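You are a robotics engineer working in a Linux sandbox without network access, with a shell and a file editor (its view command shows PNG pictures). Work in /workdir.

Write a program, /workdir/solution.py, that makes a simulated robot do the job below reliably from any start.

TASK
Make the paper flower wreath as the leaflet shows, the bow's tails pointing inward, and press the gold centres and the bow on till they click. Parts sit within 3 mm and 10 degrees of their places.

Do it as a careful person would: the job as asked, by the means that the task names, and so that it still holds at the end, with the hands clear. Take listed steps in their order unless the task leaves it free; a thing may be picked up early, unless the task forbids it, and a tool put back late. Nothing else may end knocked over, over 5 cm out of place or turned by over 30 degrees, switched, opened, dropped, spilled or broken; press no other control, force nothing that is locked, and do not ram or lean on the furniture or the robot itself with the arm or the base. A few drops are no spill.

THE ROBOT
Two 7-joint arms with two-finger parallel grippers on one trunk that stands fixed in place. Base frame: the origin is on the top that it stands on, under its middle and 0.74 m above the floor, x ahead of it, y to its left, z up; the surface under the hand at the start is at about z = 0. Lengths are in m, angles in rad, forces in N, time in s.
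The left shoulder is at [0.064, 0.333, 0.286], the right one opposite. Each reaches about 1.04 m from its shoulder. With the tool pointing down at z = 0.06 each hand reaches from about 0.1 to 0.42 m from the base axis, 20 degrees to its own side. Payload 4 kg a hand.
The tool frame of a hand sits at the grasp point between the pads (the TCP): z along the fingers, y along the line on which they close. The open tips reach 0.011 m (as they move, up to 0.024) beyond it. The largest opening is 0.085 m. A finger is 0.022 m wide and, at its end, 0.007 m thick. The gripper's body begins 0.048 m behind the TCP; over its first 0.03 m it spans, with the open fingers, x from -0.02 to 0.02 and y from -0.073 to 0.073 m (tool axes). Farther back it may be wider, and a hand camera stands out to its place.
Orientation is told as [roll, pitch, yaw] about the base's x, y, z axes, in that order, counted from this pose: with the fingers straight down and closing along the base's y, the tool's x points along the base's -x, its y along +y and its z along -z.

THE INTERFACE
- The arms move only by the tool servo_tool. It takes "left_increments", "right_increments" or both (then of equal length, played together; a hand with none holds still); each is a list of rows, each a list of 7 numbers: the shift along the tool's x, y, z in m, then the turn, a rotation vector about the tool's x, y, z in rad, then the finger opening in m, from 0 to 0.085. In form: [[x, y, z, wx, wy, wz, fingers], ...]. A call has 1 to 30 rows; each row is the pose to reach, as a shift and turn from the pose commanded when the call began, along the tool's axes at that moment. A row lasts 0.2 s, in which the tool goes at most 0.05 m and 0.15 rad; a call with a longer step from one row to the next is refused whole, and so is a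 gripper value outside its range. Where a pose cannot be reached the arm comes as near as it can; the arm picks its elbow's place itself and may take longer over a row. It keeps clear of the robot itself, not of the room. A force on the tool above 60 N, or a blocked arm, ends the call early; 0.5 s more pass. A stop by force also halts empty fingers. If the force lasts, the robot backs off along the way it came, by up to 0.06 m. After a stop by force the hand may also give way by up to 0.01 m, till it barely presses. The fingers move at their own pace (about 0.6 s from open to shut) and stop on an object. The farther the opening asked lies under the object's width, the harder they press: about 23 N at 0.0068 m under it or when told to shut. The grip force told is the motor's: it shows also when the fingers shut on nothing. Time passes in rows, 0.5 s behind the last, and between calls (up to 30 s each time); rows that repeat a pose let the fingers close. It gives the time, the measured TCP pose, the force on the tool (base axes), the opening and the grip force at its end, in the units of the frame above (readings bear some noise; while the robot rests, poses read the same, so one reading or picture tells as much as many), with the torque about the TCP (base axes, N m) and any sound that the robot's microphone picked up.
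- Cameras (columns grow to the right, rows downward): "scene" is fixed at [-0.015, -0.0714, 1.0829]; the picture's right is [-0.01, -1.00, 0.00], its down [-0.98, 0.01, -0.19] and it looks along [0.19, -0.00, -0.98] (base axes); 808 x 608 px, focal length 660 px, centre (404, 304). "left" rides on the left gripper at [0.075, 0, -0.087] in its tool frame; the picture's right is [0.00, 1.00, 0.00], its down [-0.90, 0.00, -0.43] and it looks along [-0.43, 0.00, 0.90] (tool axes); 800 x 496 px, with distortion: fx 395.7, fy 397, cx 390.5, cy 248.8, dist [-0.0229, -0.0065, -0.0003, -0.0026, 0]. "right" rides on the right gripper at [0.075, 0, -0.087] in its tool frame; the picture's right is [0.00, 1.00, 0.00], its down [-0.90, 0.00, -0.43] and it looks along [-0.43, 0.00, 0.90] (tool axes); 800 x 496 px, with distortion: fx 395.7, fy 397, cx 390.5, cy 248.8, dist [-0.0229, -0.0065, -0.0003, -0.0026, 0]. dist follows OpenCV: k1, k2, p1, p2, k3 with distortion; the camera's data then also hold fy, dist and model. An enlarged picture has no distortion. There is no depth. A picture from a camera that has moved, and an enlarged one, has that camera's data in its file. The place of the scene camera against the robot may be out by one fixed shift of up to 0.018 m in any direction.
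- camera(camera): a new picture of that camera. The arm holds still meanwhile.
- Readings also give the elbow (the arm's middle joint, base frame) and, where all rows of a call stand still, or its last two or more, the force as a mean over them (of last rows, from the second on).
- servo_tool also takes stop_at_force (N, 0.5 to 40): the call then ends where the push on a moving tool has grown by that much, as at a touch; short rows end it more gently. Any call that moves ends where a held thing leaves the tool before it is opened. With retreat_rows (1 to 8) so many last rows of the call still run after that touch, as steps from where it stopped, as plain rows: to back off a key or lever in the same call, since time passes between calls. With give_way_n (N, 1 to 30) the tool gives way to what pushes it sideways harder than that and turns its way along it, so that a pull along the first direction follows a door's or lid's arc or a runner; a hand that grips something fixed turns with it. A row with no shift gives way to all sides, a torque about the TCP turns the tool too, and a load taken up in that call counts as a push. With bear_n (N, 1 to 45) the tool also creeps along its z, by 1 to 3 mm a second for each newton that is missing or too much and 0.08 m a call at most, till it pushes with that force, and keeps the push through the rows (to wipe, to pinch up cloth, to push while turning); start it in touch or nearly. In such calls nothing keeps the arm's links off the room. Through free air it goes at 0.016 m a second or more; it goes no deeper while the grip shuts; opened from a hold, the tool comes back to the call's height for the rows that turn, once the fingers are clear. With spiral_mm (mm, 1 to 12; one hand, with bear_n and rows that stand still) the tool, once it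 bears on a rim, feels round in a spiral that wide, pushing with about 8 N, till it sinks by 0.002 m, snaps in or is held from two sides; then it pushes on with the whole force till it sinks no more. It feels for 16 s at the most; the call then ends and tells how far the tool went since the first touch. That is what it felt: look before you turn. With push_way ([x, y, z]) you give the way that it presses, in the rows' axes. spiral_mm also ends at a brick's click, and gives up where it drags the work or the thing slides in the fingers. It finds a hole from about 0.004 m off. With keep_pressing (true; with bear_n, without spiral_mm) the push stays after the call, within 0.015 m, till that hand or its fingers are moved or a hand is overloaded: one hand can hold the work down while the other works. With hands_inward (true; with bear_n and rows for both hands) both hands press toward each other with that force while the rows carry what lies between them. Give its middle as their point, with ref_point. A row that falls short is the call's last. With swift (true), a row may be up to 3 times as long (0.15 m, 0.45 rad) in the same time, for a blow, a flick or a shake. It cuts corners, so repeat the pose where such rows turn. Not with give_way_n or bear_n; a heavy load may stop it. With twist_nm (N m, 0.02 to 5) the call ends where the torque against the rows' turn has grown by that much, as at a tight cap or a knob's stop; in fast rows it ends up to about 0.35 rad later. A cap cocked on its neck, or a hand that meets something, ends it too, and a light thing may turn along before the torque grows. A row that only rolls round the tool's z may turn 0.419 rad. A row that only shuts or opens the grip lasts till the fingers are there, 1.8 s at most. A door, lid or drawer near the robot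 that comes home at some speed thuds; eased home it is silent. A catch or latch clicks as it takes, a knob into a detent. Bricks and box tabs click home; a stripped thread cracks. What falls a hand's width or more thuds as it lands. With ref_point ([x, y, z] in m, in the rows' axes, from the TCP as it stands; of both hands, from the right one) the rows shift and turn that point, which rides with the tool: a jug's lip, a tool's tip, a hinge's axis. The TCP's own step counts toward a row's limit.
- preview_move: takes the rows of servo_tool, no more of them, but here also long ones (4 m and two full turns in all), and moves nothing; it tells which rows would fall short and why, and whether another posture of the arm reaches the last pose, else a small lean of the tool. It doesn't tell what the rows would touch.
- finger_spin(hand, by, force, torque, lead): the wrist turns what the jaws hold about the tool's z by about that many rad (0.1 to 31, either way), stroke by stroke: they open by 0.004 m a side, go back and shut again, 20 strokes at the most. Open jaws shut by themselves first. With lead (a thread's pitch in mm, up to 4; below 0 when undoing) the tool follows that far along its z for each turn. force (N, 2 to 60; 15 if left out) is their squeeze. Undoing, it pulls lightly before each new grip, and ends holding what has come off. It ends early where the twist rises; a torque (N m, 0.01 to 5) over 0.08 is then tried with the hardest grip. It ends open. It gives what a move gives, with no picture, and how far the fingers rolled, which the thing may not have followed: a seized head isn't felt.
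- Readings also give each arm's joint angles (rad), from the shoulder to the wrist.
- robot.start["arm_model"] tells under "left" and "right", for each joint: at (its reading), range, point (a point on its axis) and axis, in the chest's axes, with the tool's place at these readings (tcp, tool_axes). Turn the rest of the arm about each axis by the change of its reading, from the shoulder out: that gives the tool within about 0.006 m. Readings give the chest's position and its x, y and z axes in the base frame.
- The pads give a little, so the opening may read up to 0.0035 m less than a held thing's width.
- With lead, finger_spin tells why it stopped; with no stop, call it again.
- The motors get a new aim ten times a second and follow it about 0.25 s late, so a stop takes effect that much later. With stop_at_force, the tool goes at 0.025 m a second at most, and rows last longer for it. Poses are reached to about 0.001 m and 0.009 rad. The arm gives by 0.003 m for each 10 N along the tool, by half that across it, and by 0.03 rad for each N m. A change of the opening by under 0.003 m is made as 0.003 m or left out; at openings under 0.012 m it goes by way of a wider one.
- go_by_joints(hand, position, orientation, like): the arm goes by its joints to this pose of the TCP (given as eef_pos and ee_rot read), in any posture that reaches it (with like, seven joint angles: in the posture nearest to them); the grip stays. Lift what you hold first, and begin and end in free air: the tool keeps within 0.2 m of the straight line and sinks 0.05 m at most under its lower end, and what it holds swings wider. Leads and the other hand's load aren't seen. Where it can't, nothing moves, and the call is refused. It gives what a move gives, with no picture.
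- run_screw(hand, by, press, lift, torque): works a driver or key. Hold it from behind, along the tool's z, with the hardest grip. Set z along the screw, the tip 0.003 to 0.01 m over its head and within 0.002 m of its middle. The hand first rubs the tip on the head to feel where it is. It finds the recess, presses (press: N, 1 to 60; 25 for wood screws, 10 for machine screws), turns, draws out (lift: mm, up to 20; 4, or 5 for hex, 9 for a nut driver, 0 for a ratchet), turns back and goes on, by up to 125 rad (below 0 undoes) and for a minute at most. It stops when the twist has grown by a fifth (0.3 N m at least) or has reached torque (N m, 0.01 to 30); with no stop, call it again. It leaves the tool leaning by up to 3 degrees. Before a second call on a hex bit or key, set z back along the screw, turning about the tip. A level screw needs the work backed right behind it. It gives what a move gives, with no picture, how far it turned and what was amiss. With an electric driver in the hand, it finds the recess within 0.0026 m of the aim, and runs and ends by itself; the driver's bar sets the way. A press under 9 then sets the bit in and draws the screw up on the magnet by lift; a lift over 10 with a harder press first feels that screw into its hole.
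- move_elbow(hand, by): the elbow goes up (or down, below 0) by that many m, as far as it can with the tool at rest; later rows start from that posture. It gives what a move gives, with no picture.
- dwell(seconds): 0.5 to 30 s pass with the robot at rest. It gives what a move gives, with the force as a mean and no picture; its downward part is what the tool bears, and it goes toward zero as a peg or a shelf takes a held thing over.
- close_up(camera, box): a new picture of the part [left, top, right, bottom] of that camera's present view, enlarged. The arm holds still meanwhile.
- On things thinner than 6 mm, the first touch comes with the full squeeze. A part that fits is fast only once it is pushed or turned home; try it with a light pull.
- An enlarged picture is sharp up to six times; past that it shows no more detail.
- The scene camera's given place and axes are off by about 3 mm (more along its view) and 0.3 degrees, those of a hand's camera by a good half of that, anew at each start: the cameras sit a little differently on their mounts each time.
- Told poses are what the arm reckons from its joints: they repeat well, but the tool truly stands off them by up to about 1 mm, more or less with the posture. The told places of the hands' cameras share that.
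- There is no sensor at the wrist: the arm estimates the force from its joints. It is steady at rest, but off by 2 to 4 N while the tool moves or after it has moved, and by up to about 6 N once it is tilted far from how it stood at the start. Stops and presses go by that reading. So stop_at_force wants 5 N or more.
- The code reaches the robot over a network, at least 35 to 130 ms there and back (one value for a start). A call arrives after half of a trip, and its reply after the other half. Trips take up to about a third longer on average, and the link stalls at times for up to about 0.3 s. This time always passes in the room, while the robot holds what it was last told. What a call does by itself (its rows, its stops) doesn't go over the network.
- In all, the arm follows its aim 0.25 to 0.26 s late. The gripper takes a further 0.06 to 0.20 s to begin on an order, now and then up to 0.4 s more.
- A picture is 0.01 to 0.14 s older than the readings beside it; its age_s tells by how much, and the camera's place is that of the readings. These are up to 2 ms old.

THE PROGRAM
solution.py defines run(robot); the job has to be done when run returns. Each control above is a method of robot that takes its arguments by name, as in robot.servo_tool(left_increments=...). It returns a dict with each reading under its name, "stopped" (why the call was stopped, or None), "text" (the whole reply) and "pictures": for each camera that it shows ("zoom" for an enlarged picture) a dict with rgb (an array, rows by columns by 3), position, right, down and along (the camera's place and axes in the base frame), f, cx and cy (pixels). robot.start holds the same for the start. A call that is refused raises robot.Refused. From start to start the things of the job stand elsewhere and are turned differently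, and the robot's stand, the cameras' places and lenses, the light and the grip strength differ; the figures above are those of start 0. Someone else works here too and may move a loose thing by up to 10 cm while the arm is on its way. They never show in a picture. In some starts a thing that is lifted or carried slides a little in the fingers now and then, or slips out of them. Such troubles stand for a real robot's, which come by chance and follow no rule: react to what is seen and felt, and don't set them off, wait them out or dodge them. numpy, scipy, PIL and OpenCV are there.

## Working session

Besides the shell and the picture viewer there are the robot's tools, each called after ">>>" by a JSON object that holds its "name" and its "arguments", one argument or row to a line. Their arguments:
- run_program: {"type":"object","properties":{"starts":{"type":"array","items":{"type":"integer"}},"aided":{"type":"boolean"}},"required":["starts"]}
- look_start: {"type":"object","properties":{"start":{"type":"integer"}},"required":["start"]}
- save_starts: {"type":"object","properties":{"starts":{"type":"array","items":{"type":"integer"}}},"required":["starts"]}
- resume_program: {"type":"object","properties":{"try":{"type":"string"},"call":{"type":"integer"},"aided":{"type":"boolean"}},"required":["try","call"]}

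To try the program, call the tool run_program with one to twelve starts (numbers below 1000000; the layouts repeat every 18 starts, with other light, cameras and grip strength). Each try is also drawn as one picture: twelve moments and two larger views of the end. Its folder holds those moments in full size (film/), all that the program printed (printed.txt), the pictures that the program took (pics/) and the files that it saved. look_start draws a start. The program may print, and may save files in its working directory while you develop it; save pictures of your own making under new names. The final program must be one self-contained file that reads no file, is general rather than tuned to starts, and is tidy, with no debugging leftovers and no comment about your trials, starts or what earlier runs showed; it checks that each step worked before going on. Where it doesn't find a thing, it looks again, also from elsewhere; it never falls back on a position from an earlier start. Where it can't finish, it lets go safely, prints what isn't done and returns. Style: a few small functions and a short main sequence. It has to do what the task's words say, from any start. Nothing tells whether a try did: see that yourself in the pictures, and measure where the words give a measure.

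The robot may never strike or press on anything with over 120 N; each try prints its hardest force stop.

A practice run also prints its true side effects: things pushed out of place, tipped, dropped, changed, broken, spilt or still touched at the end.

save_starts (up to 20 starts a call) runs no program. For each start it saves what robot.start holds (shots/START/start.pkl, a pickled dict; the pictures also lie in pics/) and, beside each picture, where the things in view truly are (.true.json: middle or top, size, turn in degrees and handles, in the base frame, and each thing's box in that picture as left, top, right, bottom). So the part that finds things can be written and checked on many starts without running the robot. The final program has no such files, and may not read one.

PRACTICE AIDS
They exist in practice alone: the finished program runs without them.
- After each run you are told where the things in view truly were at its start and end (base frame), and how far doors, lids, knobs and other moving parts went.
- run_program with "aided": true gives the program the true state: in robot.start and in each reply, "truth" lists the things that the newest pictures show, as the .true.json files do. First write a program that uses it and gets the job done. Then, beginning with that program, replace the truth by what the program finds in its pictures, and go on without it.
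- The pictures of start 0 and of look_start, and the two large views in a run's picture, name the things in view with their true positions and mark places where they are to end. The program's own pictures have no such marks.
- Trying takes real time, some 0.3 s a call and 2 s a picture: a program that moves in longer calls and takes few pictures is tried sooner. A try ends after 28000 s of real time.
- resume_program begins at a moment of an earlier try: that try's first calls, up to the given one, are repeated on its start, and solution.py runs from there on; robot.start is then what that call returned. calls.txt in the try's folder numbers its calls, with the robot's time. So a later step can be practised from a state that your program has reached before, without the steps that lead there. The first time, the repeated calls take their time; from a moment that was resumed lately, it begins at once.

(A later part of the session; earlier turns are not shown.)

```bash
cd /workdir; cat src/c_arm.py src/d_room.py
```

```text
# ---------------------------------------------------------------- the robot's body

FINGERS_DOWN = np.diag([-1.0, 1.0, -1.0, 1.0])
UPPER_ARM, FOREARM, HAND = 0.4208, 0.3143, 0.3095
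WIDE_OPEN, PAD_HALF = 0.085, 0.011
CAMERA = np.array([0.075, 0, -0.087])       # in the tool frame
HOVER = 0.075       # height of the TCP at which the fingers clear everything on the table
MAST = np.array([(0, 0, 0.03, 0.05), (0, 0, 0.075, 0.045), (0.04, 0, 0.11, 0.036),
                 (0, 0, 0.115, 0.04), (-0.07, 0, 0.115, 0.045)]
                + [(0.033 - 0.265 * z, 0, z, 0.027) for z in np.arange(0.16, 1.0, 0.035)])
HAND_SPHERES = 16


def tip_reach(opening):
    """How far the fingertips stand beyond the TCP at this opening."""
    return np.interp(opening, (0, 0.015, 0.03, 0.046, 0.057, 0.066, 0.085),
                     (0.0240, 0.0242, 0.0234, 0.0215, 0.0196, 0.0173, 0.0108))


def fingertips(opening, play=0.0):
    """Points in the tool frame that the fingertips pass as they close by play to this opening."""
    across = np.linspace(opening / 2, (opening + play) / 2 + 0.007, 4)
    return np.array(list(product(np.linspace(-PAD_HALF, PAD_HALF, 5), [*across, *-across], [tip_reach(opening)])))


def at_hover(tool):
    return shifted(tool, z=HOVER - tool[2, 3])


def hand_spheres(opening):
    """Spheres (x, y, z, radius) round the hand in the tool frame; the fingers come first."""
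    tip, half = tip_reach(opening), opening / 2
    paired = ((0, half + 0.004, tip - 0.01, 0.013), (0, half + 0.009, tip - 0.035, 0.016),
              (0, 0.03 + 0.6 * half, -0.045, 0.022), (0, 0.035 + 0.3 * half, -0.07, 0.022),
              (0.055, 0.025, -0.162, 0.025))
    return np.array([(x, side * y, z, r) for x, y, z, r in paired for side in (1, -1)]
                    + [(0.08, 0, -0.097, 0.022), (0, 0, -0.09, 0.042), (0, 0, -0.13, 0.042),
                       (0, 0, -0.175, 0.043), (0, 0, -0.22, 0.04), (0, 0, -0.265, 0.04)])


def gap(a, b):
    """The least distance between the spheres a (..., n, 4) and the spheres b (m, 4)."""
    squares = ((a[..., :3] ** 2).sum(-1)[..., None] + (b[:, :3] ** 2).sum(-1)
               - 2 * a[..., :3] @ b[:, :3].T)
    return (np.sqrt(np.maximum(squares, 0)) - a[..., 3:] - b[:, 3]).min((-1, -2))


class Chain:
    """The kinematics of one arm, for many postures at once."""

    def __init__(self, start, side):
        model, chest = start["arm_model"][side], np.array(start["chest position"])
        self.zero, self.limits = np.array(model["at"]), np.array(model["range"])
        self.points = np.array(model["point"]) + chest
        self.axes = np.array(model["axis"]) / length(model["axis"])[:, None]
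        self.tcp, self.tool_axes = np.array(model["tcp"]) + chest, np.array(model["tool_axes"]).T
        self.shoulder = np.array([*self.points[0, :2], self.points[1, 2]])
        self.column = np.array([(*self.shoulder[:2], z, 0.048) for z in np.arange(0.03, 0.3, 0.042)])

    def forward(self, joints):
        """The joints' points and axes and the tool's poses."""
        turn, shift = np.tile(np.eye(3), (len(joints), 1, 1)), np.zeros((len(joints), 3))
        points, axes = [], []
        for point, axis, angles in zip(self.points, self.axes, (joints - self.zero).T):
            points.append(turn @ point + shift)
            axes.append(turn @ axis)
            turn = turn @ Rotation.from_rotvec(angles[:, None] * axis).as_matrix()
            shift = points[-1] - turn @ point
        tools = np.tile(np.eye(4), (len(joints), 1, 1))
        tools[:, :3, :3], tools[:, :3, 3] = turn @ self.tool_axes, turn @ self.tcp + shift
        return np.stack(points, 1), np.stack(axes, 1), tools

    def upright(self, tools):
        """Postures near the tool poses with the elbow straight over the line to the wrist."""
        wrist = tools[:, :3, 3] - HAND * tools[:, :3, 2] - self.shoulder
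        span = np.clip(length(wrist), 0.2, 0.73)
        joints = np.zeros((len(tools), 7))
        joints[:, 0] = np.arctan2(wrist[:, 1], wrist[:, 0]) * np.sign(self.axes[0, 2])
        joints[:, 1] = (np.arctan2(length(wrist[:, :2]), wrist[:, 2])
                        - np.arccos((UPPER_ARM ** 2 + span ** 2 - FOREARM ** 2) / (2 * UPPER_ARM * span)))
        joints[:, 3] = np.arccos((span ** 2 - UPPER_ARM ** 2 - FOREARM ** 2) / (2 * UPPER_ARM * FOREARM))
        joints[:, 5] = np.pi - joints[:, 1] - joints[:, 3]
        _, axes, reached = self.forward(joints)
        have, want = reached[:, :3, 0], tools[:, :3, 0]
        joints[:, 6] = np.arctan2((np.cross(have, want) * axes[:, 6]).sum(1), (have * want).sum(1))
        return joints

    def round_about(self, places, rolls, degrees):
        """Upright postures every so many degrees round the shoulder, at places (radius, height)."""
        tools = [pose((*self.shoulder[:2], height), bearing * DEG) @ pose((radius, 0, 0)) @ FINGERS_DOWN
                 for (radius, height), bearing in product(places, range(-120, 121, degrees))]
        return np.array([(*joints[:6], roll) for joints in self.upright(np.array(tools)) for roll in rolls])

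    def inverse(self, tools, seeds):
        """Postures for the tool poses that keep the seeds' third joint, and which are usable."""
        joints, free = seeds.copy(), [0, 1, 3, 4, 5, 6]
        for _ in range(16):
            flipped = np.cos(joints[:, 4]) < -0.1       # the wrist has two postures for each pose
            joints[flipped, 4:] = joints[flipped, 4:] * (1, -1, 1) + (np.pi, 0, np.pi)
            points, axes, reached = self.forward(joints)
            turn = Rotation.from_matrix(tools[:, :3, :3] @ reached[:, :3, :3].transpose(0, 2, 1))
            error = np.hstack([tools[:, :3, 3] - reached[:, :3, 3], 0.3 * turn.as_rotvec()])
            levers = reached[:, None, :3, 3] - points
            jacobian = np.concatenate([np.cross(axes, levers), 0.3 * axes], 2)[:, free]
            step = np.linalg.solve(jacobian @ jacobian.transpose(0, 2, 1) + 1e-5 * np.eye(6),
                                   jacobian @ error[..., None])[..., 0]
            joints[:, free] += step / np.maximum(1, np.abs(step).max(1, keepdims=True) / 0.5)
        joints = wrap(joints)
        spare = np.minimum(joints - self.limits[:, 0] - (0.2, 0.1, 0.2, 0.3, 0.2, 0.1, 0.2),
                           self.limits[:, 1] - joints - (0.2, 0.1, 0.2, 0.04, 0.2, 0.1, 0.2))
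        return joints, (length(error) < 1 * MM) & (spare > 0).all(1)

    def spheres(self, joints, opening):
        """Spheres round the moving links, from the fingers to the shoulder."""
        points, axes, tools = self.forward(joints)
        hand = hand_spheres(opening)
        middles = [tools[:, :3, :3] @ sphere[:3] + tools[:, :3, 3] for sphere in hand]
        radii = list(hand[:, 3])
        for joint, above, wide, radius in ((5, 3, 0.022, 0.044), (3, 1, 0.026, 0.053), (1, None, 0.026, 0.053)):
            middles += [points[:, joint] + side * wide * axes[:, joint] for side in (1, -1)]
            radii += [radius] * 2
            if above is not None:
                shares = np.arange(1, 7) / 7
                middles += [points[:, joint] + s * (points[:, above] - points[:, joint]) for s in shares]
                radii += [radius - 0.002] * 6
        middles = np.stack(middles, 1)
        return np.concatenate([middles, np.broadcast_to(np.array(radii)[:, None], (*middles.shape[:2], 1))], 2)


class Arm:
    """One arm with its hand and camera: its latest readings, its aim and what it holds."""

    def __init__(self, robot, side):
        self.robot, self.side, self.chain = robot, side, Chain(robot.start, side)
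        self.load, self.opening, self.clicked = None, WIDE_OPEN, False
        self.read(robot.start)
        self.aim = self.first_tool = self.tool
        self.first_picture = Picture.of(robot.start["pictures"][side])
        self.camera_shift, self.camera_fit = np.zeros(3), 0.55
        self.calibrate(self.first_picture)

    def read(self, reply):
        self.tool = pose(reply[f"{self.side}_eef_pos"])
        self.tool[:3, :3] = Rotation.from_euler("xyz", reply[f"{self.side}_ee_rot"]).as_matrix()
        self.tool = self.tool @ FINGERS_DOWN
        self.joints = np.array(reply[f"{self.side}_joint angles"])
        self.width = reply[f"{self.side}_grip_width"]
        self.gripping = reply[f"{self.side}_grasp_force"] > 0.7
        self.force = np.array(reply[f"{self.side}_contact_force"])
        self.clicked |= "snap" in str(reply.get("heard"))

    def arrive(self, reply, aim):
        """Takes in the reply to a move; tells whether the move ran to its end."""
        self.read(reply)
        self.aim = self.tool if reply["stopped"] else aim
        if self.load and not self.gripping:
            self.load.part.frame, self.load = pose((*self.tool[:2, 3], 0)), None
            raise Setback("the part left the fingers")
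        return not reply["stopped"]

    def spheres(self):
        spheres = [*self.chain.spheres(self.joints[None], self.width)[0], *self.chain.column]
        if self.load:
            spheres.append((*(self.tool @ self.load.hold)[:3, 3], self.load.part.shape.radius + 0.008))
        return np.array(spheres)

    def swing(self, joints):
        """Goes to a posture along the straight line in the joints."""
        tool = self.chain.forward(joints[None])[2][0]
        angles = Rotation.from_matrix((tool @ FINGERS_DOWN)[:3, :3]).as_euler("xyz")
        reply = self.robot.go_by_joints(hand=self.side, position=tool[:3, 3].tolist(),
                                        orientation=angles.tolist(), like=joints.tolist())
        if not self.arrive(reply, tool):
            raise Setback(f"the {self.side} arm was stopped on its way")

    def move(self, target, step=0.02, **options):
        """Moves the tool straight to a pose nearby, by at most step in a row, and lets it settle."""
        change = np.linalg.inv(self.aim) @ target
        shift = np.r_[change[:3, 3], Rotation.from_matrix(change[:3, :3]).as_rotvec()]
        count = int(np.clip(np.ceil(max(length(shift[:3]) / step, length(shift[3:]) / 0.1)), 1, 28))
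        rows = [[*(shift * min(1, k / count)).tolist(), float(self.opening)] for k in range(1, count + 3)]
        return self.arrive(self.robot.servo_tool(**{f"{self.side}_increments": rows}, **options), target)

    def set_fingers(self, opening):
        if opening != self.opening:
            self.opening = opening
            self.move(self.aim)

    def rise(self):
        if self.tool[2, 3] < HOVER - 2 * MM:
            self.move(at_hover(self.aim), 0.01)

    def calibrate(self, picture):
        if self.camera_fit < 0.85 and self.width > 0.04 and not self.load:
            shift, fit = camera_shift(picture, self.tool, self.width)
            if fit > self.camera_fit:
                self.camera_shift, self.camera_fit = shift, fit

    def look(self, point=None, half=None):
        """A picture from the hand; with a point, an enlarged one of what lies within half of it."""
        if point is None:
            data = self.robot.camera(camera=self.side)["pictures"][self.side]
            self.calibrate(Picture.of(data))
        else:
            box = self.first_picture.box(apply(self.first_tool @ np.linalg.inv(self.tool), point), half)
            data = self.robot.close_up(camera=self.side, box=box)["pictures"]["zoom"]
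        return Picture.of(data, self.tool[:3, :3] @ self.camera_shift)


# ---------------------------------------------------------------- moving through the room

@dataclass(eq=False)
class Way:
    """Postures of an arm: the first is reached through free air, the others by short moves."""
    cost: float
    arm: Arm
    joints: np.ndarray
    opening: float
    choice: object


class Room:
    """Keeps the arms clear of leaflet, walls, robot and table. One works while the other rests."""

    def __init__(self, arms, leaflet):
        self.arms, self.leaflet = arms, leaflet
        self.sides, self.rests = (np.inf, -np.inf), {}
        for arm in arms:
            self.widen(arm.chain.shoulder, 0.11)
            for *middle, radius in arm.spheres():
                self.widen(middle, radius + 0.005)
        for arm in arms:
            other = self.other(arm).chain
            postures = arm.chain.round_about([(0.3, 0.42)], (0, 1.6, -1.6), 5)
            clear = np.minimum(self.clearance(arm, postures, WIDE_OPEN, other.column).min(1), 0.025)
            apart = np.minimum(length(arm.chain.forward(postures)[2][:, :3, 3] - other.shoulder), 0.72)
            self.rests[arm] = postures[np.argmax(20 * clear + apart - 0.01 * np.abs(postures[:, 6]))]

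    def other(self, arm):
        return self.arms[arm is self.arms[0]]

    def widen(self, point, margin):
        """Walls may stand at the sides, so the arms stay near where something is known to be."""
        lateral = apply(np.linalg.inv(self.leaflet), point)[1]
        self.sides = min(self.sides[0], lateral - margin), max(self.sides[1], lateral + margin)

    def free(self, points):
        """The distances of points from the leaflet and from the walls."""
        x, y, z = np.moveaxis(apply(np.linalg.inv(self.leaflet), points), -1, 0)
        off_sheet = np.maximum(z * np.cos(LEAFLET_SLOPE) - x * np.sin(LEAFLET_SLOPE),
                               z - LEAFLET_SHEET * np.sin(LEAFLET_SLOPE))
        leaflet = np.hypot(np.maximum(off_sheet, 0), np.maximum(np.abs(y) - LEAFLET_HALF, 0))
        walls = np.minimum.reduce([LEAFLET_DEPTH - x, y - self.sides[0], self.sides[1] - y])
        return np.stack([leaflet - 0.01, walls])

    def clearance(self, arm, joints, opening, others):
        """For each posture, the room left to leaflet, walls, robot and, lastly, the table."""
        spheres = arm.chain.spheres(joints, opening)[:, :-2]        # the shoulder stays in its place
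        robot = np.minimum(gap(spheres, np.concatenate([MAST, others])),
                           gap(spheres[:, :HAND_SPHERES], arm.chain.column))
        return np.stack([*(self.free(spheres[..., :3]) - spheres[..., 3]).min(-1), robot - 0.008,
                         3 * ((spheres[..., 2] - spheres[..., 3]).min(1) - 0.038)], 1)

    def ways(self, arms, opening, options):
        """The options (cost, tool poses, choice) that the arms can follow, with their full cost."""
        return [way for arm in arms for way in self.ways_of(arm, opening, options)]

    def ways_of(self, arm, opening, options):
        other = self.other(arm)
        others = np.concatenate([other.chain.spheres(self.rests[other][None], WIDE_OPEN)[0],
                                 other.chain.column])
        costs, runs, choices = zip(*options)
        tools = np.reshape(runs, (-1, 4, 4))
        seeds, shape, ways = arm.chain.upright(tools), np.shape(runs)[:2], []
        for swivel in (0, -0.6, 0.6):
            seeds[:, 2] = swivel
            joints, usable = arm.chain.inverse(tools, seeds)
            clear = np.zeros(len(tools))
            clear[usable] = self.clearance(arm, joints[usable], opening, others)[:, :3].min(1)
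            joints, clear = joints.reshape(*shape, 7), clear.reshape(shape).min(1)
            cost = (np.array(costs) + 40 * np.maximum(0.04 - clear, 0) + abs(swivel)
                    + 0.3 * np.abs(joints[:, 0] - arm.joints).max(1)
                    + np.maximum(0.8 - joints[:, :, 3].min(1), 0))
            good = (clear > 0) & (np.ptp(joints, axis=1).max(1) < 1)
            ways += [Way(cost[k], arm, joints[k], opening, choices[k]) for k in np.flatnonzero(good)]
        return ways

    def route(self, arm, goal):
        """The shortest chain of postures to goal with clear straight lines between them, or None."""
        others = self.other(arm).spheres()
        places = (0.28, 0.11), (0.4, 0.11), (0.52, 0.11), (0.65, 0.11), (0.27, 0.22), (0.3, 0.42)
        lifted = np.array([arm.joints, goal]) - (0, 0.25, 0, 0, 0, 0, 0)
        stops = np.vstack([lifted, arm.chain.round_about(places, (arm.joints[6], goal[6]), 15)])
        stops = stops[self.clearance(arm, stops, arm.opening, others).min(1) > 0.015]
        nodes = np.vstack([arm.joints, goal, stops])
        needed = np.minimum(self.clearance(arm, nodes, arm.opening, others), 0.022) - 0.005
        steps = length((nodes[:, None] - nodes) * (1, 1, 1, 1, 0.5, 0.5, 0.3)) + 0.2
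        if arm.load:        # is carried low
            steps[:, 2:] += 10 * np.abs(arm.chain.forward(stops)[2][:, 2, 3] - 0.11)
        queue, reached, checks = [(0, 0, [0])], set(), 0
        while queue and checks < 1500:
            _, cost, path = heapq.heappop(queue)
            if path[-1] in reached:
                continue
            checks += 1
            ends = nodes[[path[-2:][0], path[-1]]]
            line = np.linspace(*ends, 2 + int(np.abs(np.diff(ends, axis=0) * (25, 25, 25, 25, 15, 15, 8)).max()))
            if (self.clearance(arm, line, arm.opening, others) < needed[path[-2:]].min(0)).any():
                continue
            if path[-1] == 1:
                return nodes[path]
            reached.add(path[-1])
            for k in set(range(len(nodes))) - reached:
                total = cost + steps[path[-1], k]
                heapq.heappush(queue, (total + 1.5 * (steps[k, 1] - 0.2), total, path + [k]))
        return None

    def travel(self, arm, goal):
        """Takes the arm through free air to a posture; tells whether there was a route."""
        path = self.route(arm, goal)
        if path is None:
            return False
        try:
            for a, b in zip(path[:-1], path[1:]):
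                for joints in np.linspace(a, b, 2 + int(np.abs(b - a)[:6].max() / 1.1))[1:]:
                    arm.swing(joints)
        except arm.robot.Refused:
            return False
        return True

    def rest(self, arm):
        points = arm.chain.forward(np.array([arm.joints, self.rests[arm]]))[0]
        return length(points[0] - points[1]).max() < 0.02 or self.travel(arm, self.rests[arm])

    def withdraw(self):
        for arm in (*self.arms, self.arms[0]):
            self.rest(arm)

    def go(self, ways):
        """Takes an arm to the beginning of the best way that can be reached, and gives that way."""
        for _ in range(min(len(ways), 10)):
            way = min(ways, key=lambda way: way.cost)
            arm, other = way.arm, self.other(way.arm)
            if self.rest(other) or (self.rest(arm) and self.rest(other)):
                if not arm.load:
                    arm.set_fingers(way.opening)
                if self.travel(arm, way.joints[0]):
                    return way
            for alike in ways:
                if alike.arm is arm:
                    alike.cost += 3 * np.exp(-2 * length(alike.joints[0] - way.joints[0]))
        raise Setback("no arm can get there")
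```

```bash
cd /workdir; cat src/e_table.py
```

```text
# ---------------------------------------------------------------- what lies on the table

WINDOWS = 0.022 * np.array([(x, y, 0) for x, y in product(range(-5, 6), repeat=2) if np.hypot(x, y) < 5.9])
SLANTS = [(0, 0), *circle(20 * DEG, 0, 6)[:-1, :2], *circle(38 * DEG, 0, 10)[:-1, :2]]


class Part:
    """A part with the pose and the lie in which it was last seen."""

    def __init__(self, kind, colour, frame):
        self.kind, self.colour, self.frame = kind, colour, frame
        self.shape, self.lie = SHAPES[kind], SHAPES[kind].upright

    @property
    def place(self):
        return self.frame[:3, 3]

    @property
    def fallen(self):
        return self.lie is not self.shape.upright

    def gauge(self, arm, reach=0.006, turn=15 * DEG, others=()):
        """Measures it in an enlarged picture, upright or in one of the other lies; gives 0 if it doesn't show."""
        picture = arm.look(self.place + (0, 0, 0.005), self.shape.radius + reach + 0.002)
        lies = (self.shape.upright, *others)
        frames, scores = zip(*(close_pose(picture, lie, self.frame, reach, turn) for lie in lies))
        best = np.argmax([scores[0] + 0.04, *scores[1:]])
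        if scores[best] < 0.55:
            return 0
        self.lie, self.frame = lies[best], frames[best]
        return scores[best]


@dataclass(eq=False)
class Load:
    part: Part
    grip: Grip
    hold: np.ndarray        # the part's pose in the tool frame


class Table:
    """Where the ring and the loose parts were last seen, and how to look for them."""

    def __init__(self, robot, room):
        self.robot, self.room = robot, room
        self.parts, self.mounted, self.ring = [], [], pose((0.3, 0, 0))
        self.seen = np.zeros(TABLE.shape[:2], bool)
        self.scene_shift = np.zeros(3)

    def survey(self, picture):
        spheres = np.concatenate([MAST, *(arm.spheres() for arm in self.room.arms)])
        return top_view(picture, self.room.leaflet, spheres)

    def scene(self):
        return Picture.of(self.robot.camera(camera="scene")["pictures"]["scene"], self.scene_shift)

    def note(self, picture):
        """Enters the loose parts that a picture shows."""
        masks, shown = self.survey(picture)
        self.seen |= shown
        masks["green"] &= np.abs(length(TABLE[..., :2] - self.ring[:2, 3]) - PEG_CIRCLE) > 0.029
        for kind, colour, place in find_blobs(masks, shown):
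            known = any((part.kind, part.colour) == (kind, colour) and length((part.place - place)[:2]) < 0.012
                        for part in self.parts)
            mounted = min(length((place - peg_tip(self.ring, peg))[:2]) for peg in FLOWERS) < 0.02
            if known or mounted or length(place - self.ring[:3, 3]) > REGION:
                continue
            frame, score = rough_pose(picture, SHAPES[kind].upright, pose(place), 0.01)
            if score > 0.27:
                self.enter(Part(kind, colour, frame))

    def enter(self, part):
        self.parts = [other for other in self.parts if length((other.place - part.place)[:2]) > 0.018] + [part]

    def forget(self, part):
        self.parts = [other for other in self.parts if other is not part]

    def view(self, point, arms):
        """Takes one of the arms to where its camera overlooks a point, and gives that arm."""
        options = [(2 * abs(lean) + 10 * abs(back - 0.235),
                    [pose(point, yaw) @ pose(tilt=(0, lean)) @ FINGERS_DOWN @ pose((0, 0, -back))], None)
                   for yaw, lean, back in product(ALL_ROUND, (0, -0.35, 0.35), (0.235, 0.17))]
        return self.room.go([way for arm in arms for way in self.room.ways_of(arm, arm.opening, options)]).arm

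    def explore(self, near, arms):
        """Yields pictures of the table piece by piece: round near first, then where none has looked."""
        weight = (np.exp(-(length(TABLE - near) / 0.12) ** 2)
                  + np.exp(-(length(TABLE - self.ring[:3, 3]) / 0.35) ** 2) * np.where(self.seen, 0.1, 0.4))
        weight *= self.room.free(TABLE).min(0) > 0
        for _ in range(24):
            gain = cv2.blur(weight, (75, 75)) * (weight > 0)
            point = TABLE[np.unravel_index(gain.argmax(), gain.shape)]
            try:
                picture = self.view(point, arms).look()
            except Setback:
                weight *= length(TABLE - point) > 0.12
                continue
            shown = cv2.erode(self.survey(picture)[1].astype(np.uint8), np.ones((25, 25))) > 0
            weight *= ~shown & (length(TABLE - point) > 0.05)
            yield picture

    def locate_ring(self, arms):
        """Measures the ring from above; that also tells how the scene camera is shifted."""
        spotted, share = find_ring(self.survey(self.scene())[0])
        for picture in self.explore(spotted if share > 0.3 else self.ring[:3, 3], arms):
            middle, seen = find_ring(self.survey(picture)[0])
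            if seen < 0.3:
                continue
            arm = self.view(middle, arms)
            middle, _ = find_ring(self.survey(arm.look())[0])
            ring, score = ring_pose(arm.look(middle, 0.11), middle)
            if score > 0.5:
                self.ring = ring
                if share > 0.55 and length(ring[:3, 3] - spotted) < 0.04:
                    self.scene_shift += ring[:3, 3] - spotted
                return
        raise Setback("the ring is not to be seen")

    def search_wreath(self, kind, colour):
        """Looks for a part on and beside the wreath, where it may lie aslant or on top of something."""
        shape, middle = SHAPES[kind], self.ring[:3, 3] + (0, 0, 0.012)
        taken = [part.place for part in self.mounted + self.parts if part.kind == kind]
        arm = self.view(middle, self.room.arms)
        picture = arm.look()
        self.note(picture)
        size = round(shape.radius / CELL)
        tinted = cv2.blur(self.survey(picture)[0][colour].astype(np.float32), (size, size)) > 0.5

        def plausible(place, mask):
            return (mask[cell_of(picture.at_height(picture.project(place), TABLE[0, 0, 2]))]
                    and all(length((place - other) * LEVEL) > 0.008 for other in taken))

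        near = cv2.dilate(tinted.astype(np.uint8), np.ones((13, 13)))
        windows = [place for place in middle + WINDOWS if near[cell_of(place)]]
        finds = [rough_pose(picture, shape.upright, pose(place, 0, slant), 0.012)
                 for place, slant in product(windows, SLANTS if shape.upright.marks is not None else SLANTS[:1])]
        finds = sorted((find for find in finds if plausible(find[0][:3, 3], tinted)), key=lambda find: -find[1])
        parts = [Part(kind, colour, frame) for frame, _ in finds[:6]]
        scores = [part.gauge(arm, 0.006, np.pi, shape.fallen) for part in parts]
        if any(scores):
            part = parts[np.argmax(scores)]
            if part.lie.marks is None:
                self.settle(part, picture.position)
            self.enter(part)

    def find(self, kind, colour, near, lost):
        """The loose part of this kind closest to near, or to where one was lost; searches for it."""
        def known():
            parts = [part for part in self.parts if (part.kind, part.colour) == (kind, colour)]
            return min(parts, key=lambda part: length(part.place - near), default=None)

        if lost:
            near = lost.place
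            if length(near - self.ring[:3, 3]) < RING_OUTER + 0.05:
                self.search_wreath(kind, colour)
        if not known():
            self.note(self.scene())
        search = self.explore(near, self.room.arms)
        while not known():
            picture = next(search, None)
            if picture is None:
                raise Impasse(f"the {colour} {kind} is nowhere to be seen")
            self.note(picture)
        return known()

    def measure(self, arm, part):
        """Looks at a part from just above; forgets it if it isn't there."""
        picture = arm.look()
        self.note(picture)
        part.frame, _ = rough_pose(picture, part.lie, part.frame, 0.012)
        if part not in self.parts or not part.gauge(arm, 0.004, np.pi, part.shape.fallen):
            self.forget(part)
            raise Setback("it is not where it was seen")
        if part.lie.marks is None:
            self.settle(part, picture.position)
        elif tilt_of(part.frame) < 4 * DEG:
            part.frame = levelled(part.frame)
        part.frame[2, 3] = max(part.frame[2, 3], -0.6 * MM)

    def space(self, points, apart_from=None):
        """The level distance of points from the ring and the loose parts."""
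        distance = np.abs(length(points[..., :2] - self.ring[:2, 3]) - PEG_CIRCLE) - (RING_OUTER - PEG_CIRCLE)
        for part in self.parts:
            if part is not apart_from:
                distance = np.minimum(distance, length((points - part.place)[..., :2]) - part.shape.radius)
        return distance

    def level(self, points):
        """The height of the wreath, as far as it is made, under points; 0 beside it."""
        def distance(place):
            return length((points - place) * LEVEL)

        heights = [RING_TOP * (np.abs(distance(self.ring[:3, 3]) - PEG_CIRCLE) < RING_OUTER - PEG_CIRCLE + MM)]
        heights += [height * (distance(peg_tip(self.ring, peg)) < 0.0035) for peg, (_, height) in PEGS.items()]
        for part in self.mounted:
            top = 0.013 if part.shape.clicks else petal_height(np.maximum(distance(part.place) / MM, 8.5)) * MM
            heights.append((part.shape.seat + top) * (distance(part.place) < part.shape.radius + MM))
        return np.max(heights, axis=0)

    def settle(self, part, eye):
        """Puts a part, whose height no picture tells, where the line of sight meets the wreath or the table."""
        sight = eye - part.place - (0, 0, 0.006)
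        places = part.place + np.outer(np.linspace(0.02, 0, 21) - part.place[2], sight / sight[2])
        part.frame = pose(places[np.argmax(self.level(places) > places[:, 2] - MM / 2)], yaw_of(part.frame))
```

```bash
cd /workdir; cat src/f_job.py; cat dev.py x6.py
```

```text
# ---------------------------------------------------------------- handling a part

PLAY = 0.010        # by which the fingers stand wider than a part that they are about to take


def grasp_pose(grip, yaw, lean=0.0):
    """The tool's pose in the part's frame; a leaning hand takes it near the pads' lower corners."""
    edge = np.clip(grip.edge + 0.02 * lean, -0.006, 0.006)
    height = max(grip.height, 0.0012 + (PAD_HALF - abs(edge)) * abs(np.sin(lean)))
    return (pose((0, 0, height), yaw) @ pose(tilt=(0, lean)) @ FINGERS_DOWN
            @ pose((edge, 0, -tip_reach(grip.width))))


def tipping_pose(load):
    """The tool's pose, against the spot where a fallen part is to land, that stands it on edge."""
    radius, middle = load.part.shape.radius, apply(load.hold, (0, 0, 0.005))
    tool = pose((-radius, 0, radius + 0.003), tilt=(0, load.grip.tipped)) @ FINGERS_DOWN @ pose(-middle)
    hand = hand_spheres(load.grip.width)
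    return shifted(tool, z=max(0, (hand[:, 3] + 0.001 - apply(tool, hand[:, :3])[:, 2]).max()))


def mounting_ways(table, arm, shape, grip, hold, peg):
    """Ways to the peg for a part so held: beside it, where the camera sees it; over it; down."""
    options = []
    for yaw in yaw_of(table.ring) + shape.yaw + np.arange(0, 2 * np.pi - 0.01, shape.upright.period or 20 * DEG):
        seated = pose((*peg_tip(table.ring, peg)[:2], shape.seat), yaw) @ np.linalg.inv(hold)
        options.append((0, [at_hover(seated @ pose((-0.045, 0, 0))), at_hover(seated), seated], yaw))
    return table.room.ways([arm], grip.width + PLAY, options)


def fitted_grasp(table, part, grip, yaw, lean, share):
    """The tool's pose for a grip that follows a share of the part's slant, and what its lack of room costs."""
    middle = pose((0, 0, 0.006))
    frame = levelled(part.frame @ middle, share) @ np.linalg.inv(middle)
    sides = apply(middle @ pose(yaw=yaw), [(0, grip.width / 2, 0), (0, -grip.width / 2, 0)])
    tool = shifted(frame @ grasp_pose(grip, yaw, lean), z=(apply(part.frame, sides) - apply(frame, sides))[:, 2].min())
    soles = apply(tool, fingertips(grip.width, PLAY))
    lift = max(0, (table.level(soles) - soles[:, 2]).max() + 0.5 * MM)
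    crowding = np.clip(0.01 - table.space(soles, part).min(), 0, 0.014)
    return shifted(tool, z=lift), 300 * crowding + np.interp(lift, (0, 0.002, 0.03), (0, 3, 150))


def grasping_ways(table, arm, part, peg):
    """Ways to take a part; those that can go on to its peg are much preferred."""
    ways, shares = [], (1, 0.5, 0) if tilt_of(part.frame) > DEG else (1,)
    for rank, grip in enumerate(part.lie.grips):
        options, onward = [], {}
        for yaw in grip.yaws:
            key = yaw % round(part.lie.period / DEG or 1)
            if grip.mounts and key not in onward:
                hold = np.linalg.inv(grasp_pose(grip, yaw * DEG))
                onward[key] = [way.cost for way in mounting_ways(table, arm, part.shape, grip, hold, peg)]
            for lean, share in product(grip.leans, shares):
                tool, cramp = fitted_grasp(table, part, grip, yaw * DEG, lean * DEG, share)
                direct = bool(lean == 0 and share == 1 and cramp < 5 and onward.get(key))
                cost = rank + cramp + 4 * abs(lean - grip.leans[0]) * DEG
                cost += min(*onward[key], 3) / 2 if direct else 4
                options.append((cost, [at_hover(tool), tool], (grip, np.linalg.inv(part.frame) @ tool, direct)))
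        ways += table.room.ways([arm], grip.width + PLAY, options)
    return ways


def approach(table, part, peg):
    """Takes a hand over a part, again and again till the part lies as it was planned for."""
    table.room.widen(part.place, 0.1)
    for _ in range(4):
        ways = [way for arm in table.room.arms for way in grasping_ways(table, arm, part, peg)]
        if not ways:
            table.forget(part)
        way = table.room.go(ways)
        lie, planned = part.lie, part.frame
        table.measure(way.arm, part)
        if part.lie is lie and agree(planned, part.frame, 0.005, 6 * DEG):
            return way.arm, *way.choice
    raise Setback("it does not stay in its place")


def pick_up(table, arm, part, grip, grasp):
    tool = part.frame @ grasp
    arm.move(shifted(tool, z=0.02))
    if not arm.move(tool, 0.003, stop_at_force=8):
        raise Setback("the fingers met something")
    if grip.sink:
        arm.move(shifted(tool, z=-grip.sink))
    arm.set_fingers(grip.width - grip.squeeze)
    if not arm.gripping or arm.width > grip.width + 0.0025:
        arm.set_fingers(grip.width + PLAY)
        raise Setback("the fingers did not close on it")
    table.parts.remove(part)
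    arm.load = Load(part, grip, np.linalg.inv(arm.tool) @ part.frame)
    arm.rise()


def regauge(arm):
    """Measures how the part sits in the fingers now."""
    part = arm.load.part
    part.frame = arm.tool @ arm.load.hold
    if not part.gauge(arm):
        raise Setback("it sits askew in the fingers")
    arm.load.hold = np.linalg.inv(arm.tool) @ part.frame


def let_go(arm, opening):
    arm.load = None
    arm.set_fingers(opening)
    arm.rise()


def free_spots(table, arm, peg):
    """The best spots (cost, place) for the held part: clear ones from which it can go to its peg."""
    shape = arm.load.part.shape
    spots = TABLE[::15, ::15][table.seen[::15, ::15]] * LEVEL
    space = np.minimum(table.space(spots), table.room.free(spots).min(0) - 0.03) - shape.radius
    costs = 40 * np.maximum(0.05 - space, 0) + 3 * length(spots - arm.tool[:3, 3])
    usable = (space > 0.015) & (spots[:, 0] > 0.06) & (length(spots - table.ring[:3, 3]) < 0.45)
    grip = shape.upright.grips[0]
    grasp = grasp_pose(grip, 0)
    options = [(0, [pose(spots[k], yaw * DEG) @ grasp], k) for k in np.flatnonzero(usable) for yaw in (0, 180)]
    takers = [taker for taker in table.room.arms
              if mounting_ways(table, taker, shape, grip, np.linalg.inv(grasp), peg)]
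    onward = np.full(len(spots), 10.0)
    for way in table.room.ways(takers, grip.width + PLAY, options):
        onward[way.choice] = min(onward[way.choice], way.cost)
    costs += 2 * onward + 1000 * ~usable
    return [(costs[k], spots[k]) for k in np.argsort(costs)[:80]]


def set_down(table, arm, peg, tipping=False):
    """Lays the held part on a free spot, or stands it on edge there, so that it tips over."""
    part = arm.load.part
    if tipping:
        release, opening = tipping_pose(arm.load), 2 * part.shape.radius + 0.015
    else:
        release, opening = np.linalg.inv(arm.load.hold), arm.load.grip.width + 0.008
    hand = hand_spheres(opening)
    low = hand[apply(release, hand[:, :3])[:, 2] - hand[:, 3] < 0.033]
    options = []
    for (cost, spot), yaw in product(free_spots(table, arm, peg), ALL_ROUND):
        tool = pose(spot, yaw) @ release
        crowding = max(0, (low[:, 3] - table.space(apply(tool, low[:, :3]))).max())
        options.append((cost + 500 * crowding, [at_hover(tool), tool], pose(spot, yaw)))
    part.frame = table.room.go(table.room.ways([arm], opening, options)).choice
    arm.move(shifted(part.frame @ release, z=0.015))
    arm.move(part.frame @ release, 0.002, stop_at_force=8)
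    if tipping:
        part.lie = part.shape.upright
    table.parts.append(part)
    let_go(arm, opening)


def sight_peg(table, arm, peg):
    """Carries the part beside its peg and measures that; gives its tip and the part's yaw on it."""
    load = arm.load
    for _ in range(3):
        yaw = table.room.go(mounting_ways(table, arm, load.part.shape, load.grip, load.hold, peg)).choice
        expected = peg_tip(table.ring, peg)
        tip = find_peg(arm.look(expected, 0.012), expected, 0.006)
        if tip is not None:
            table.ring = shifted(table.ring, *(tip - expected))
            return tip, yaw
        table.locate_ring([arm])
    raise Setback("its peg is not to be seen")


def thread(arm, tip, yaw):
    """Lowers the held part over the peg; tells whether the peg went into its hole."""
    shape = arm.load.part.shape

    def tool_at(height):
        return pose((*tip[:2], height), yaw) @ np.linalg.inv(arm.load.hold)

    regauge(arm)
    arm.move(at_hover(tool_at(0)))
    arm.move(tool_at(tip[2] + 0.005), 0.008)
    regauge(arm)
    arm.move(tool_at(tip[2] + 0.0015), 0.002)
    tips = apply(tool_at(0), fingertips(arm.width))[:, 2].min()
    lowest = min(max(shape.seat + (0.002 if shape.clicks else 0.001), shape.floor - tips), tip[2] - 0.004)
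    arm.move(tool_at(lowest), 0.001, stop_at_force=8)
    regauge(arm)
    miss = (arm.tool @ arm.load.hold)[:3, 3] - (*tip[:2], lowest)
    return arm.clicked or (miss[2] < 0.0018 and length(miss[:2]) < 0.0025)


def press(arm):
    """Pushes straight down, harder step by step, till it clicks; then eases off."""
    start = arm.aim
    for depth in np.arange(0.002, 0.03, 0.002):
        if arm.clicked or arm.force[2] > 30:
            break
        arm.move(shifted(start, z=-depth), 0.001)
    arm.move(shifted(arm.aim, z=arm.tool[2, 3] - arm.aim[2, 3]), 0.004)


def press_from_above(arm, frame):
    """Presses a part that stands on its peg with the tips of the shut fingers."""
    arm.set_fingers(0.0)
    over = pose((*frame[:2, 3], frame[2, 3] + 0.018 + tip_reach(0)), yaw_of(arm.aim @ FINGERS_DOWN))
    arm.move(at_hover(over) @ FINGERS_DOWN)
    arm.move(over @ FINGERS_DOWN, 0.004, stop_at_force=8)
    press(arm)
    arm.rise()


def put_on(table, arm, peg):
    """Puts the held part on its peg and measures how it sits there; tells whether it clicked."""
    part, arm.clicked = arm.load.part, False
    for aside in (0, 0.8 * MM, -0.8 * MM):
        tip, yaw = sight_peg(table, arm, peg)
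        if thread(arm, tip + aside * arm.tool[:3, 0], yaw):
            break
        arm.rise()
    else:
        raise Setback("it does not go on its peg")
    if part.shape.clicks:
        press(arm)
    let_go(arm, arm.load.grip.width + 0.008)
    part.frame = pose((*tip[:2], part.shape.seat), yaw)
    if part.shape.clicks and not arm.clicked:
        press_from_above(arm, part.frame)
    if not arm.clicked and not part.gauge(arm):
        raise Setback("it is not on its peg")
    table.parts.append(part)
    return arm.clicked


def twist(table, part, turn):
    """Turns a flower on its peg, bearing on it with a fingertip on either side of the peg."""
    opening = 0.01
    tools = [pose((*part.place[:2], part.place[2] + tip_reach(opening)), yaw) @ FINGERS_DOWN for yaw in ALL_ROUND]
    options = [(0, [at_hover(tool), tool, tool @ pose(yaw=-turn)], tool) for tool in tools]
    way = table.room.go(table.room.ways(table.room.arms, opening, options))
    arm = way.arm
    table.forget(part)
    arm.move(shifted(way.choice, z=0.015))
    arm.move(way.choice, 0.002, stop_at_force=5)
    arm.move(arm.aim @ pose(yaw=-turn), bear_n=4)
    arm.aim = arm.tool
    arm.rise()


def free_hands(table, peg):
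    """Lifts the hands off the work and lays down what they hold."""
    for arm in table.room.arms:
        arm.rise()
        if arm.load:
            set_down(table, arm, peg)


def advance(table, part, peg):
    """Does what a loose part needs next; tells whether it is now as the leaflet shows it."""
    shape, off_peg = part.shape, (part.place - peg_tip(table.ring, peg)) * LEVEL
    if not shape.clicks and not part.fallen and length(off_peg) < 0.004 and part.place[2] < shape.seat + 0.003:
        turn = wrap(yaw_of(table.ring) + shape.yaw - yaw_of(part.frame), shape.upright.period)
        if abs(turn) < 8.5 * DEG:
            return True
        twist(table, part, turn)
        return False
    arm, grip, grasp, direct = approach(table, part, peg)
    pick_up(table, arm, part, grip, grasp)
    if direct:
        return put_on(table, arm, peg)
    set_down(table, arm, peg, tipping=part.fallen)
    return False


def mount(table, kind, colour, peg):
    """Gets one part onto its peg, whatever it takes: clearing, righting or moving it first."""
    part = None
    for _ in range(20):
        try:
            free_hands(table, peg)
            if part not in table.parts:
                part = table.find(kind, colour, peg_tip(table.ring, peg), part)
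            if advance(table, part, peg):
                table.forget(part)
                table.mounted.append(part)
                return
        except Setback as reason:
            print(f"Trouble with the {colour} {kind}: {reason}.")
    raise Impasse(f"the {colour} {kind} could not be put on")


def get_bearings(robot, arms):
    """Finds the leaflet, takes the arms out of the scene camera's view and finds ring and parts."""
    pictures = [Picture.of(robot.start["pictures"]["scene"]), *(arm.first_picture for arm in arms)]
    for _ in range(4):
        leaflet, score = find_leaflet(pictures)
        if score > 0.4:
            break
        for arm in arms:
            arm.move(shifted(arm.aim, z=0.04) @ pose(yaw=0.6))
        pictures[1:] = [arm.look() for arm in arms]
    else:
        raise Impasse("the leaflet is not to be seen")
    table = Table(robot, Room(arms, leaflet))
    table.room.withdraw()
    table.locate_ring(arms)
    table.room.withdraw()
    scene = table.scene()
    table.room.leaflet, _ = find_leaflet([scene, *pictures[1:]])
    table.note(scene)
    return table


def abandon(arm):
    """Lowers what the hand holds till it touches, lets go and lifts the hand clear."""
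    load, arm.load = arm.load, None
    if load:
        arm.move(shifted(arm.aim, z=-(arm.tool @ load.hold)[2, 3]), 0.004, stop_at_force=6)
        arm.set_fingers(load.grip.width + PLAY)
    arm.rise()


def run(robot):
    arms, steps = [Arm(robot, "left"), Arm(robot, "right")], list(STEPS)
    try:
        table = get_bearings(robot, arms)
        while steps:
            mount(table, *steps[0])
            del steps[0]
        table.room.withdraw()
        print("The wreath is done.")
    except (Impasse, Setback, robot.Refused) as reason:
        for arm in arms:
            abandon(arm)
        print(f"Stopped: {reason}.")
        for kind, colour, peg in steps:
            print(f"Not done: the {colour} {kind} on the {peg} peg.")


# ---- development overlay
np.set_printoptions(precision=3,suppress=True,linewidth=220)
import time as _time, builtins as _b
_N=[0];_C=[0];_T=[0.0];_F=[]
def log(*a):
    if not _F: _F.append(open('log.txt','w'))
    _b.print(*a,file=_F[0],flush=True)
def print(*a):
    log('!!',*a); _b.print(f'[{_C[0]}]',*[str(x)[:200] for x in a])
def fmt(T): return None if T is None else f"({T[0,3]*1e3:.1f},{T[1,3]*1e3:.1f},{T[2,3]*1e3:.1f}) yaw {yaw_of(T)/DEG:.1f} tilt {tilt_of(T)/DEG:.1f}"
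def draw(name,picture,lines,point,half,step):
    v=picture.around(point,half,step); im=np.clip(np.exp(v.log)-8,0,255).astype(np.uint8)[...,::-1].copy()
    for a in v.project(lines[:,0]): cv2.circle(im,tuple(np.round(a*16).astype(int).tolist()),14,(0,255,255),-1,cv2.LINE_AA,4)
    cv2.putText(im,f'{_C[0]} {name}',(3,14),0,0.5,(255,255,0)); cv2.imwrite(f'd{_C[0]:04d}_{name}.jpg',im)
class _Spy:
    def __init__(s,r): s.r=r; s.start=r.start; s.Refused=r.Refused
    def __getattr__(s,name):
        def f(**k):
            _C[0]+=1
            try: r=getattr(s.r,name)(**k)
            except s.r.Refused as e: log(_C[0],name,'REFUSED',e,k); raise
            side=k.get('hand') or ('left' if 'left_increments' in k else 'right' if 'right_increments' in k else None)
            if side:
                p=np.array(r[side+'_eef_pos'])*1e3; a=np.array(r[side+'_ee_rot'])/DEG
                extra={k:v for k,v in r.items() if not k.startswith(('left','right','chest')) and k not in ('text','pictures','time_s','arm_model','truth','head pan, tilt') and v is not None}
                log(f"  {_C[0]} t{r['time_s']:.0f} {name[:2]} {side[0]} {p.round(1)} {a.round(1)} w {r[side+'_grip_width']*1e3:.1f} g {r[side+'_grasp_force']} F {r[side+'_contact_force']} q {np.array(r[side+'_joint angles']).round(2)} {extra or ''}")
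            else: log(f"  {_C[0]} {name} {k}")
            return r
        return f
_run=run
def run(robot): _run(_Spy(robot))
_cp,_ro,_pg,_rp,_fl=close_pose,rough_pose,find_peg,ring_pose,find_leaflet
def close_pose(p,s,g,*a):
    f,sh=_cp(p,s,g,*a)
    if s.marks is not None: log('    exact',fmt(f),round(sh,2))
    if sh>0.55 or s.marks is not None:
        r=0.016 if s.body is not None else length(s.outline).max()+0.008
        draw('close%d'%(sh*100),p,outline(p,s,f) if s.marks is None else apply(f,s.marks),g[:3,3]+(0,0,0.005),r,r/160)
    return f,sh
def rough_pose(p,s,g,*a):
    f,sc=_ro(p,s,g,*a); log('    rough',fmt(g),'->',fmt(f),round(float(sc),2))
    return f,sc
def find_peg(p,g,r):
    t=_pg(p,g,r); log('    peg',g*1e3,None if t is None else t*1e3); draw('peg',p,edges(circle(1*MM,0,10))+(g if t is None else t),g,0.012,0.075*MM); return t
def ring_pose(p,m):
    f,sc=_rp(p,m); log('    ring',fmt(f),sc); draw('ring',p,np.concatenate([edges(circle(4*MM,0,8))+peg_tip(f,k) for k in PEGS]),m,0.11,0.4*MM); return f,sc
def find_leaflet(p):
    f,sc=_fl(p); log('leaflet',fmt(f),sc); return f,sc
_mount=mount
def mount(table,*a):
    log('=== STEP',a,[f'{p.colour[:2]}{p.kind[:2]}{p.place[0]*1e3:.0f},{p.place[1]*1e3:.0f}' for p in table.parts]); return _mount(table,*a)
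_go=Room.go
def _go2(s,ways):
    w=_go(s,ways); c=s.clearance(w.arm,w.joints,w.opening,s.other(w.arm).spheres())[:,:3].min(0)
    log(f'    way {w.arm.side} cost {w.cost:.1f} clear {c*1e3}',(f'width {w.choice[0].width} direct {w.choice[2]}' if isinstance(w.choice,tuple) else '')); return w
Room.go=_go2
_rg=regauge
def regauge(arm):
    h=arm.load.hold; _rg(arm); log(f'    slid {length(h[:3,3]-arm.load.hold[:3,3])*1e3:.1f} hold',fmt(FINGERS_DOWN@arm.load.hold))
_tv=top_view
def top_view(picture,leaflet,spheres):
    import pickle
    m,shown=_tv(picture,leaflet,spheres)
    with open(f'tv{_C[0]:04d}.pkl','wb') as f: pickle.dump((picture.position,leaflet,spheres),f)
    return m,shown

# experiment: drop parts over the ring
_sp=sight_peg; _dropped=set(); _rng=[]
def sight_peg(table,arm,peg):
    r=_sp(table,arm,peg); p=arm.load.part; key=(p.kind,peg)
    if not _rng: _rng.append(np.random.default_rng(int(abs(table.ring[0,3])*1e7)))
    g=_rng[0]
    if key not in _dropped and p.kind in DROP:
        _dropped.add(key); u=g.choice([0,0.3,0.5,0.7,1,1,1.3]); tip=r[0]
        here=(arm.tool@arm.load.hold)[:3,3]; off=(tip-here)*(1-u)*(1,1,0)
        T=shifted(arm.aim,*off); tilt=g.normal(0,8*DEG,2)*(u>0); T[:3,:3]=pose(tilt=tilt)[:3,:3]@T[:3,:3]; 
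        if u==0: T=shifted(T,z=-0.015)
        arm.move(T); print('drop',key,u); arm.set_fingers(arm.load.grip.width+0.006)
    return r
DROP=('leaf','large','small','centre','bow')
_tw=twist
def twist(table,part,turn): print('twist',round(turn/DEG)); _tw(table,part,turn)
_pu=pick_up
def pick_up(table,arm,part,grip,grasp):
    r=length((part.place-table.ring[:3,3])[:2])*1e3
    if r<120: print(f'pick {"fallen" if part.fallen else ""} r{r:.0f} z{part.place[2]*1e3:.0f} t{tilt_of(part.frame)/DEG:.0f} grip{part.lie.grips.index(grip)} rel{tilt_of(grasp)/DEG:.0f}')
    _pu(table,arm,part,grip,grasp)
_ro2=rough_pose
def rough_pose(p,s,g,*a): return (_ro if a==(0.012,) and abs(g[2,3]-0.012)<1e-9 else _ro2)(p,s,g,*a)
_sw=Table.search_wreath
def _sw2(s,*a):
    t=_time.time(); _sw(s,*a); log('search took',_time.time()-t)
Table.search_wreath=_sw2
def print(*a):
    log('!!',*a)
    if 'left the fingers' not in str(a[0]): _b.print(f'[{_C[0]}]',*[str(x)[:200].replace('Trouble with the ','') for x in a])
```

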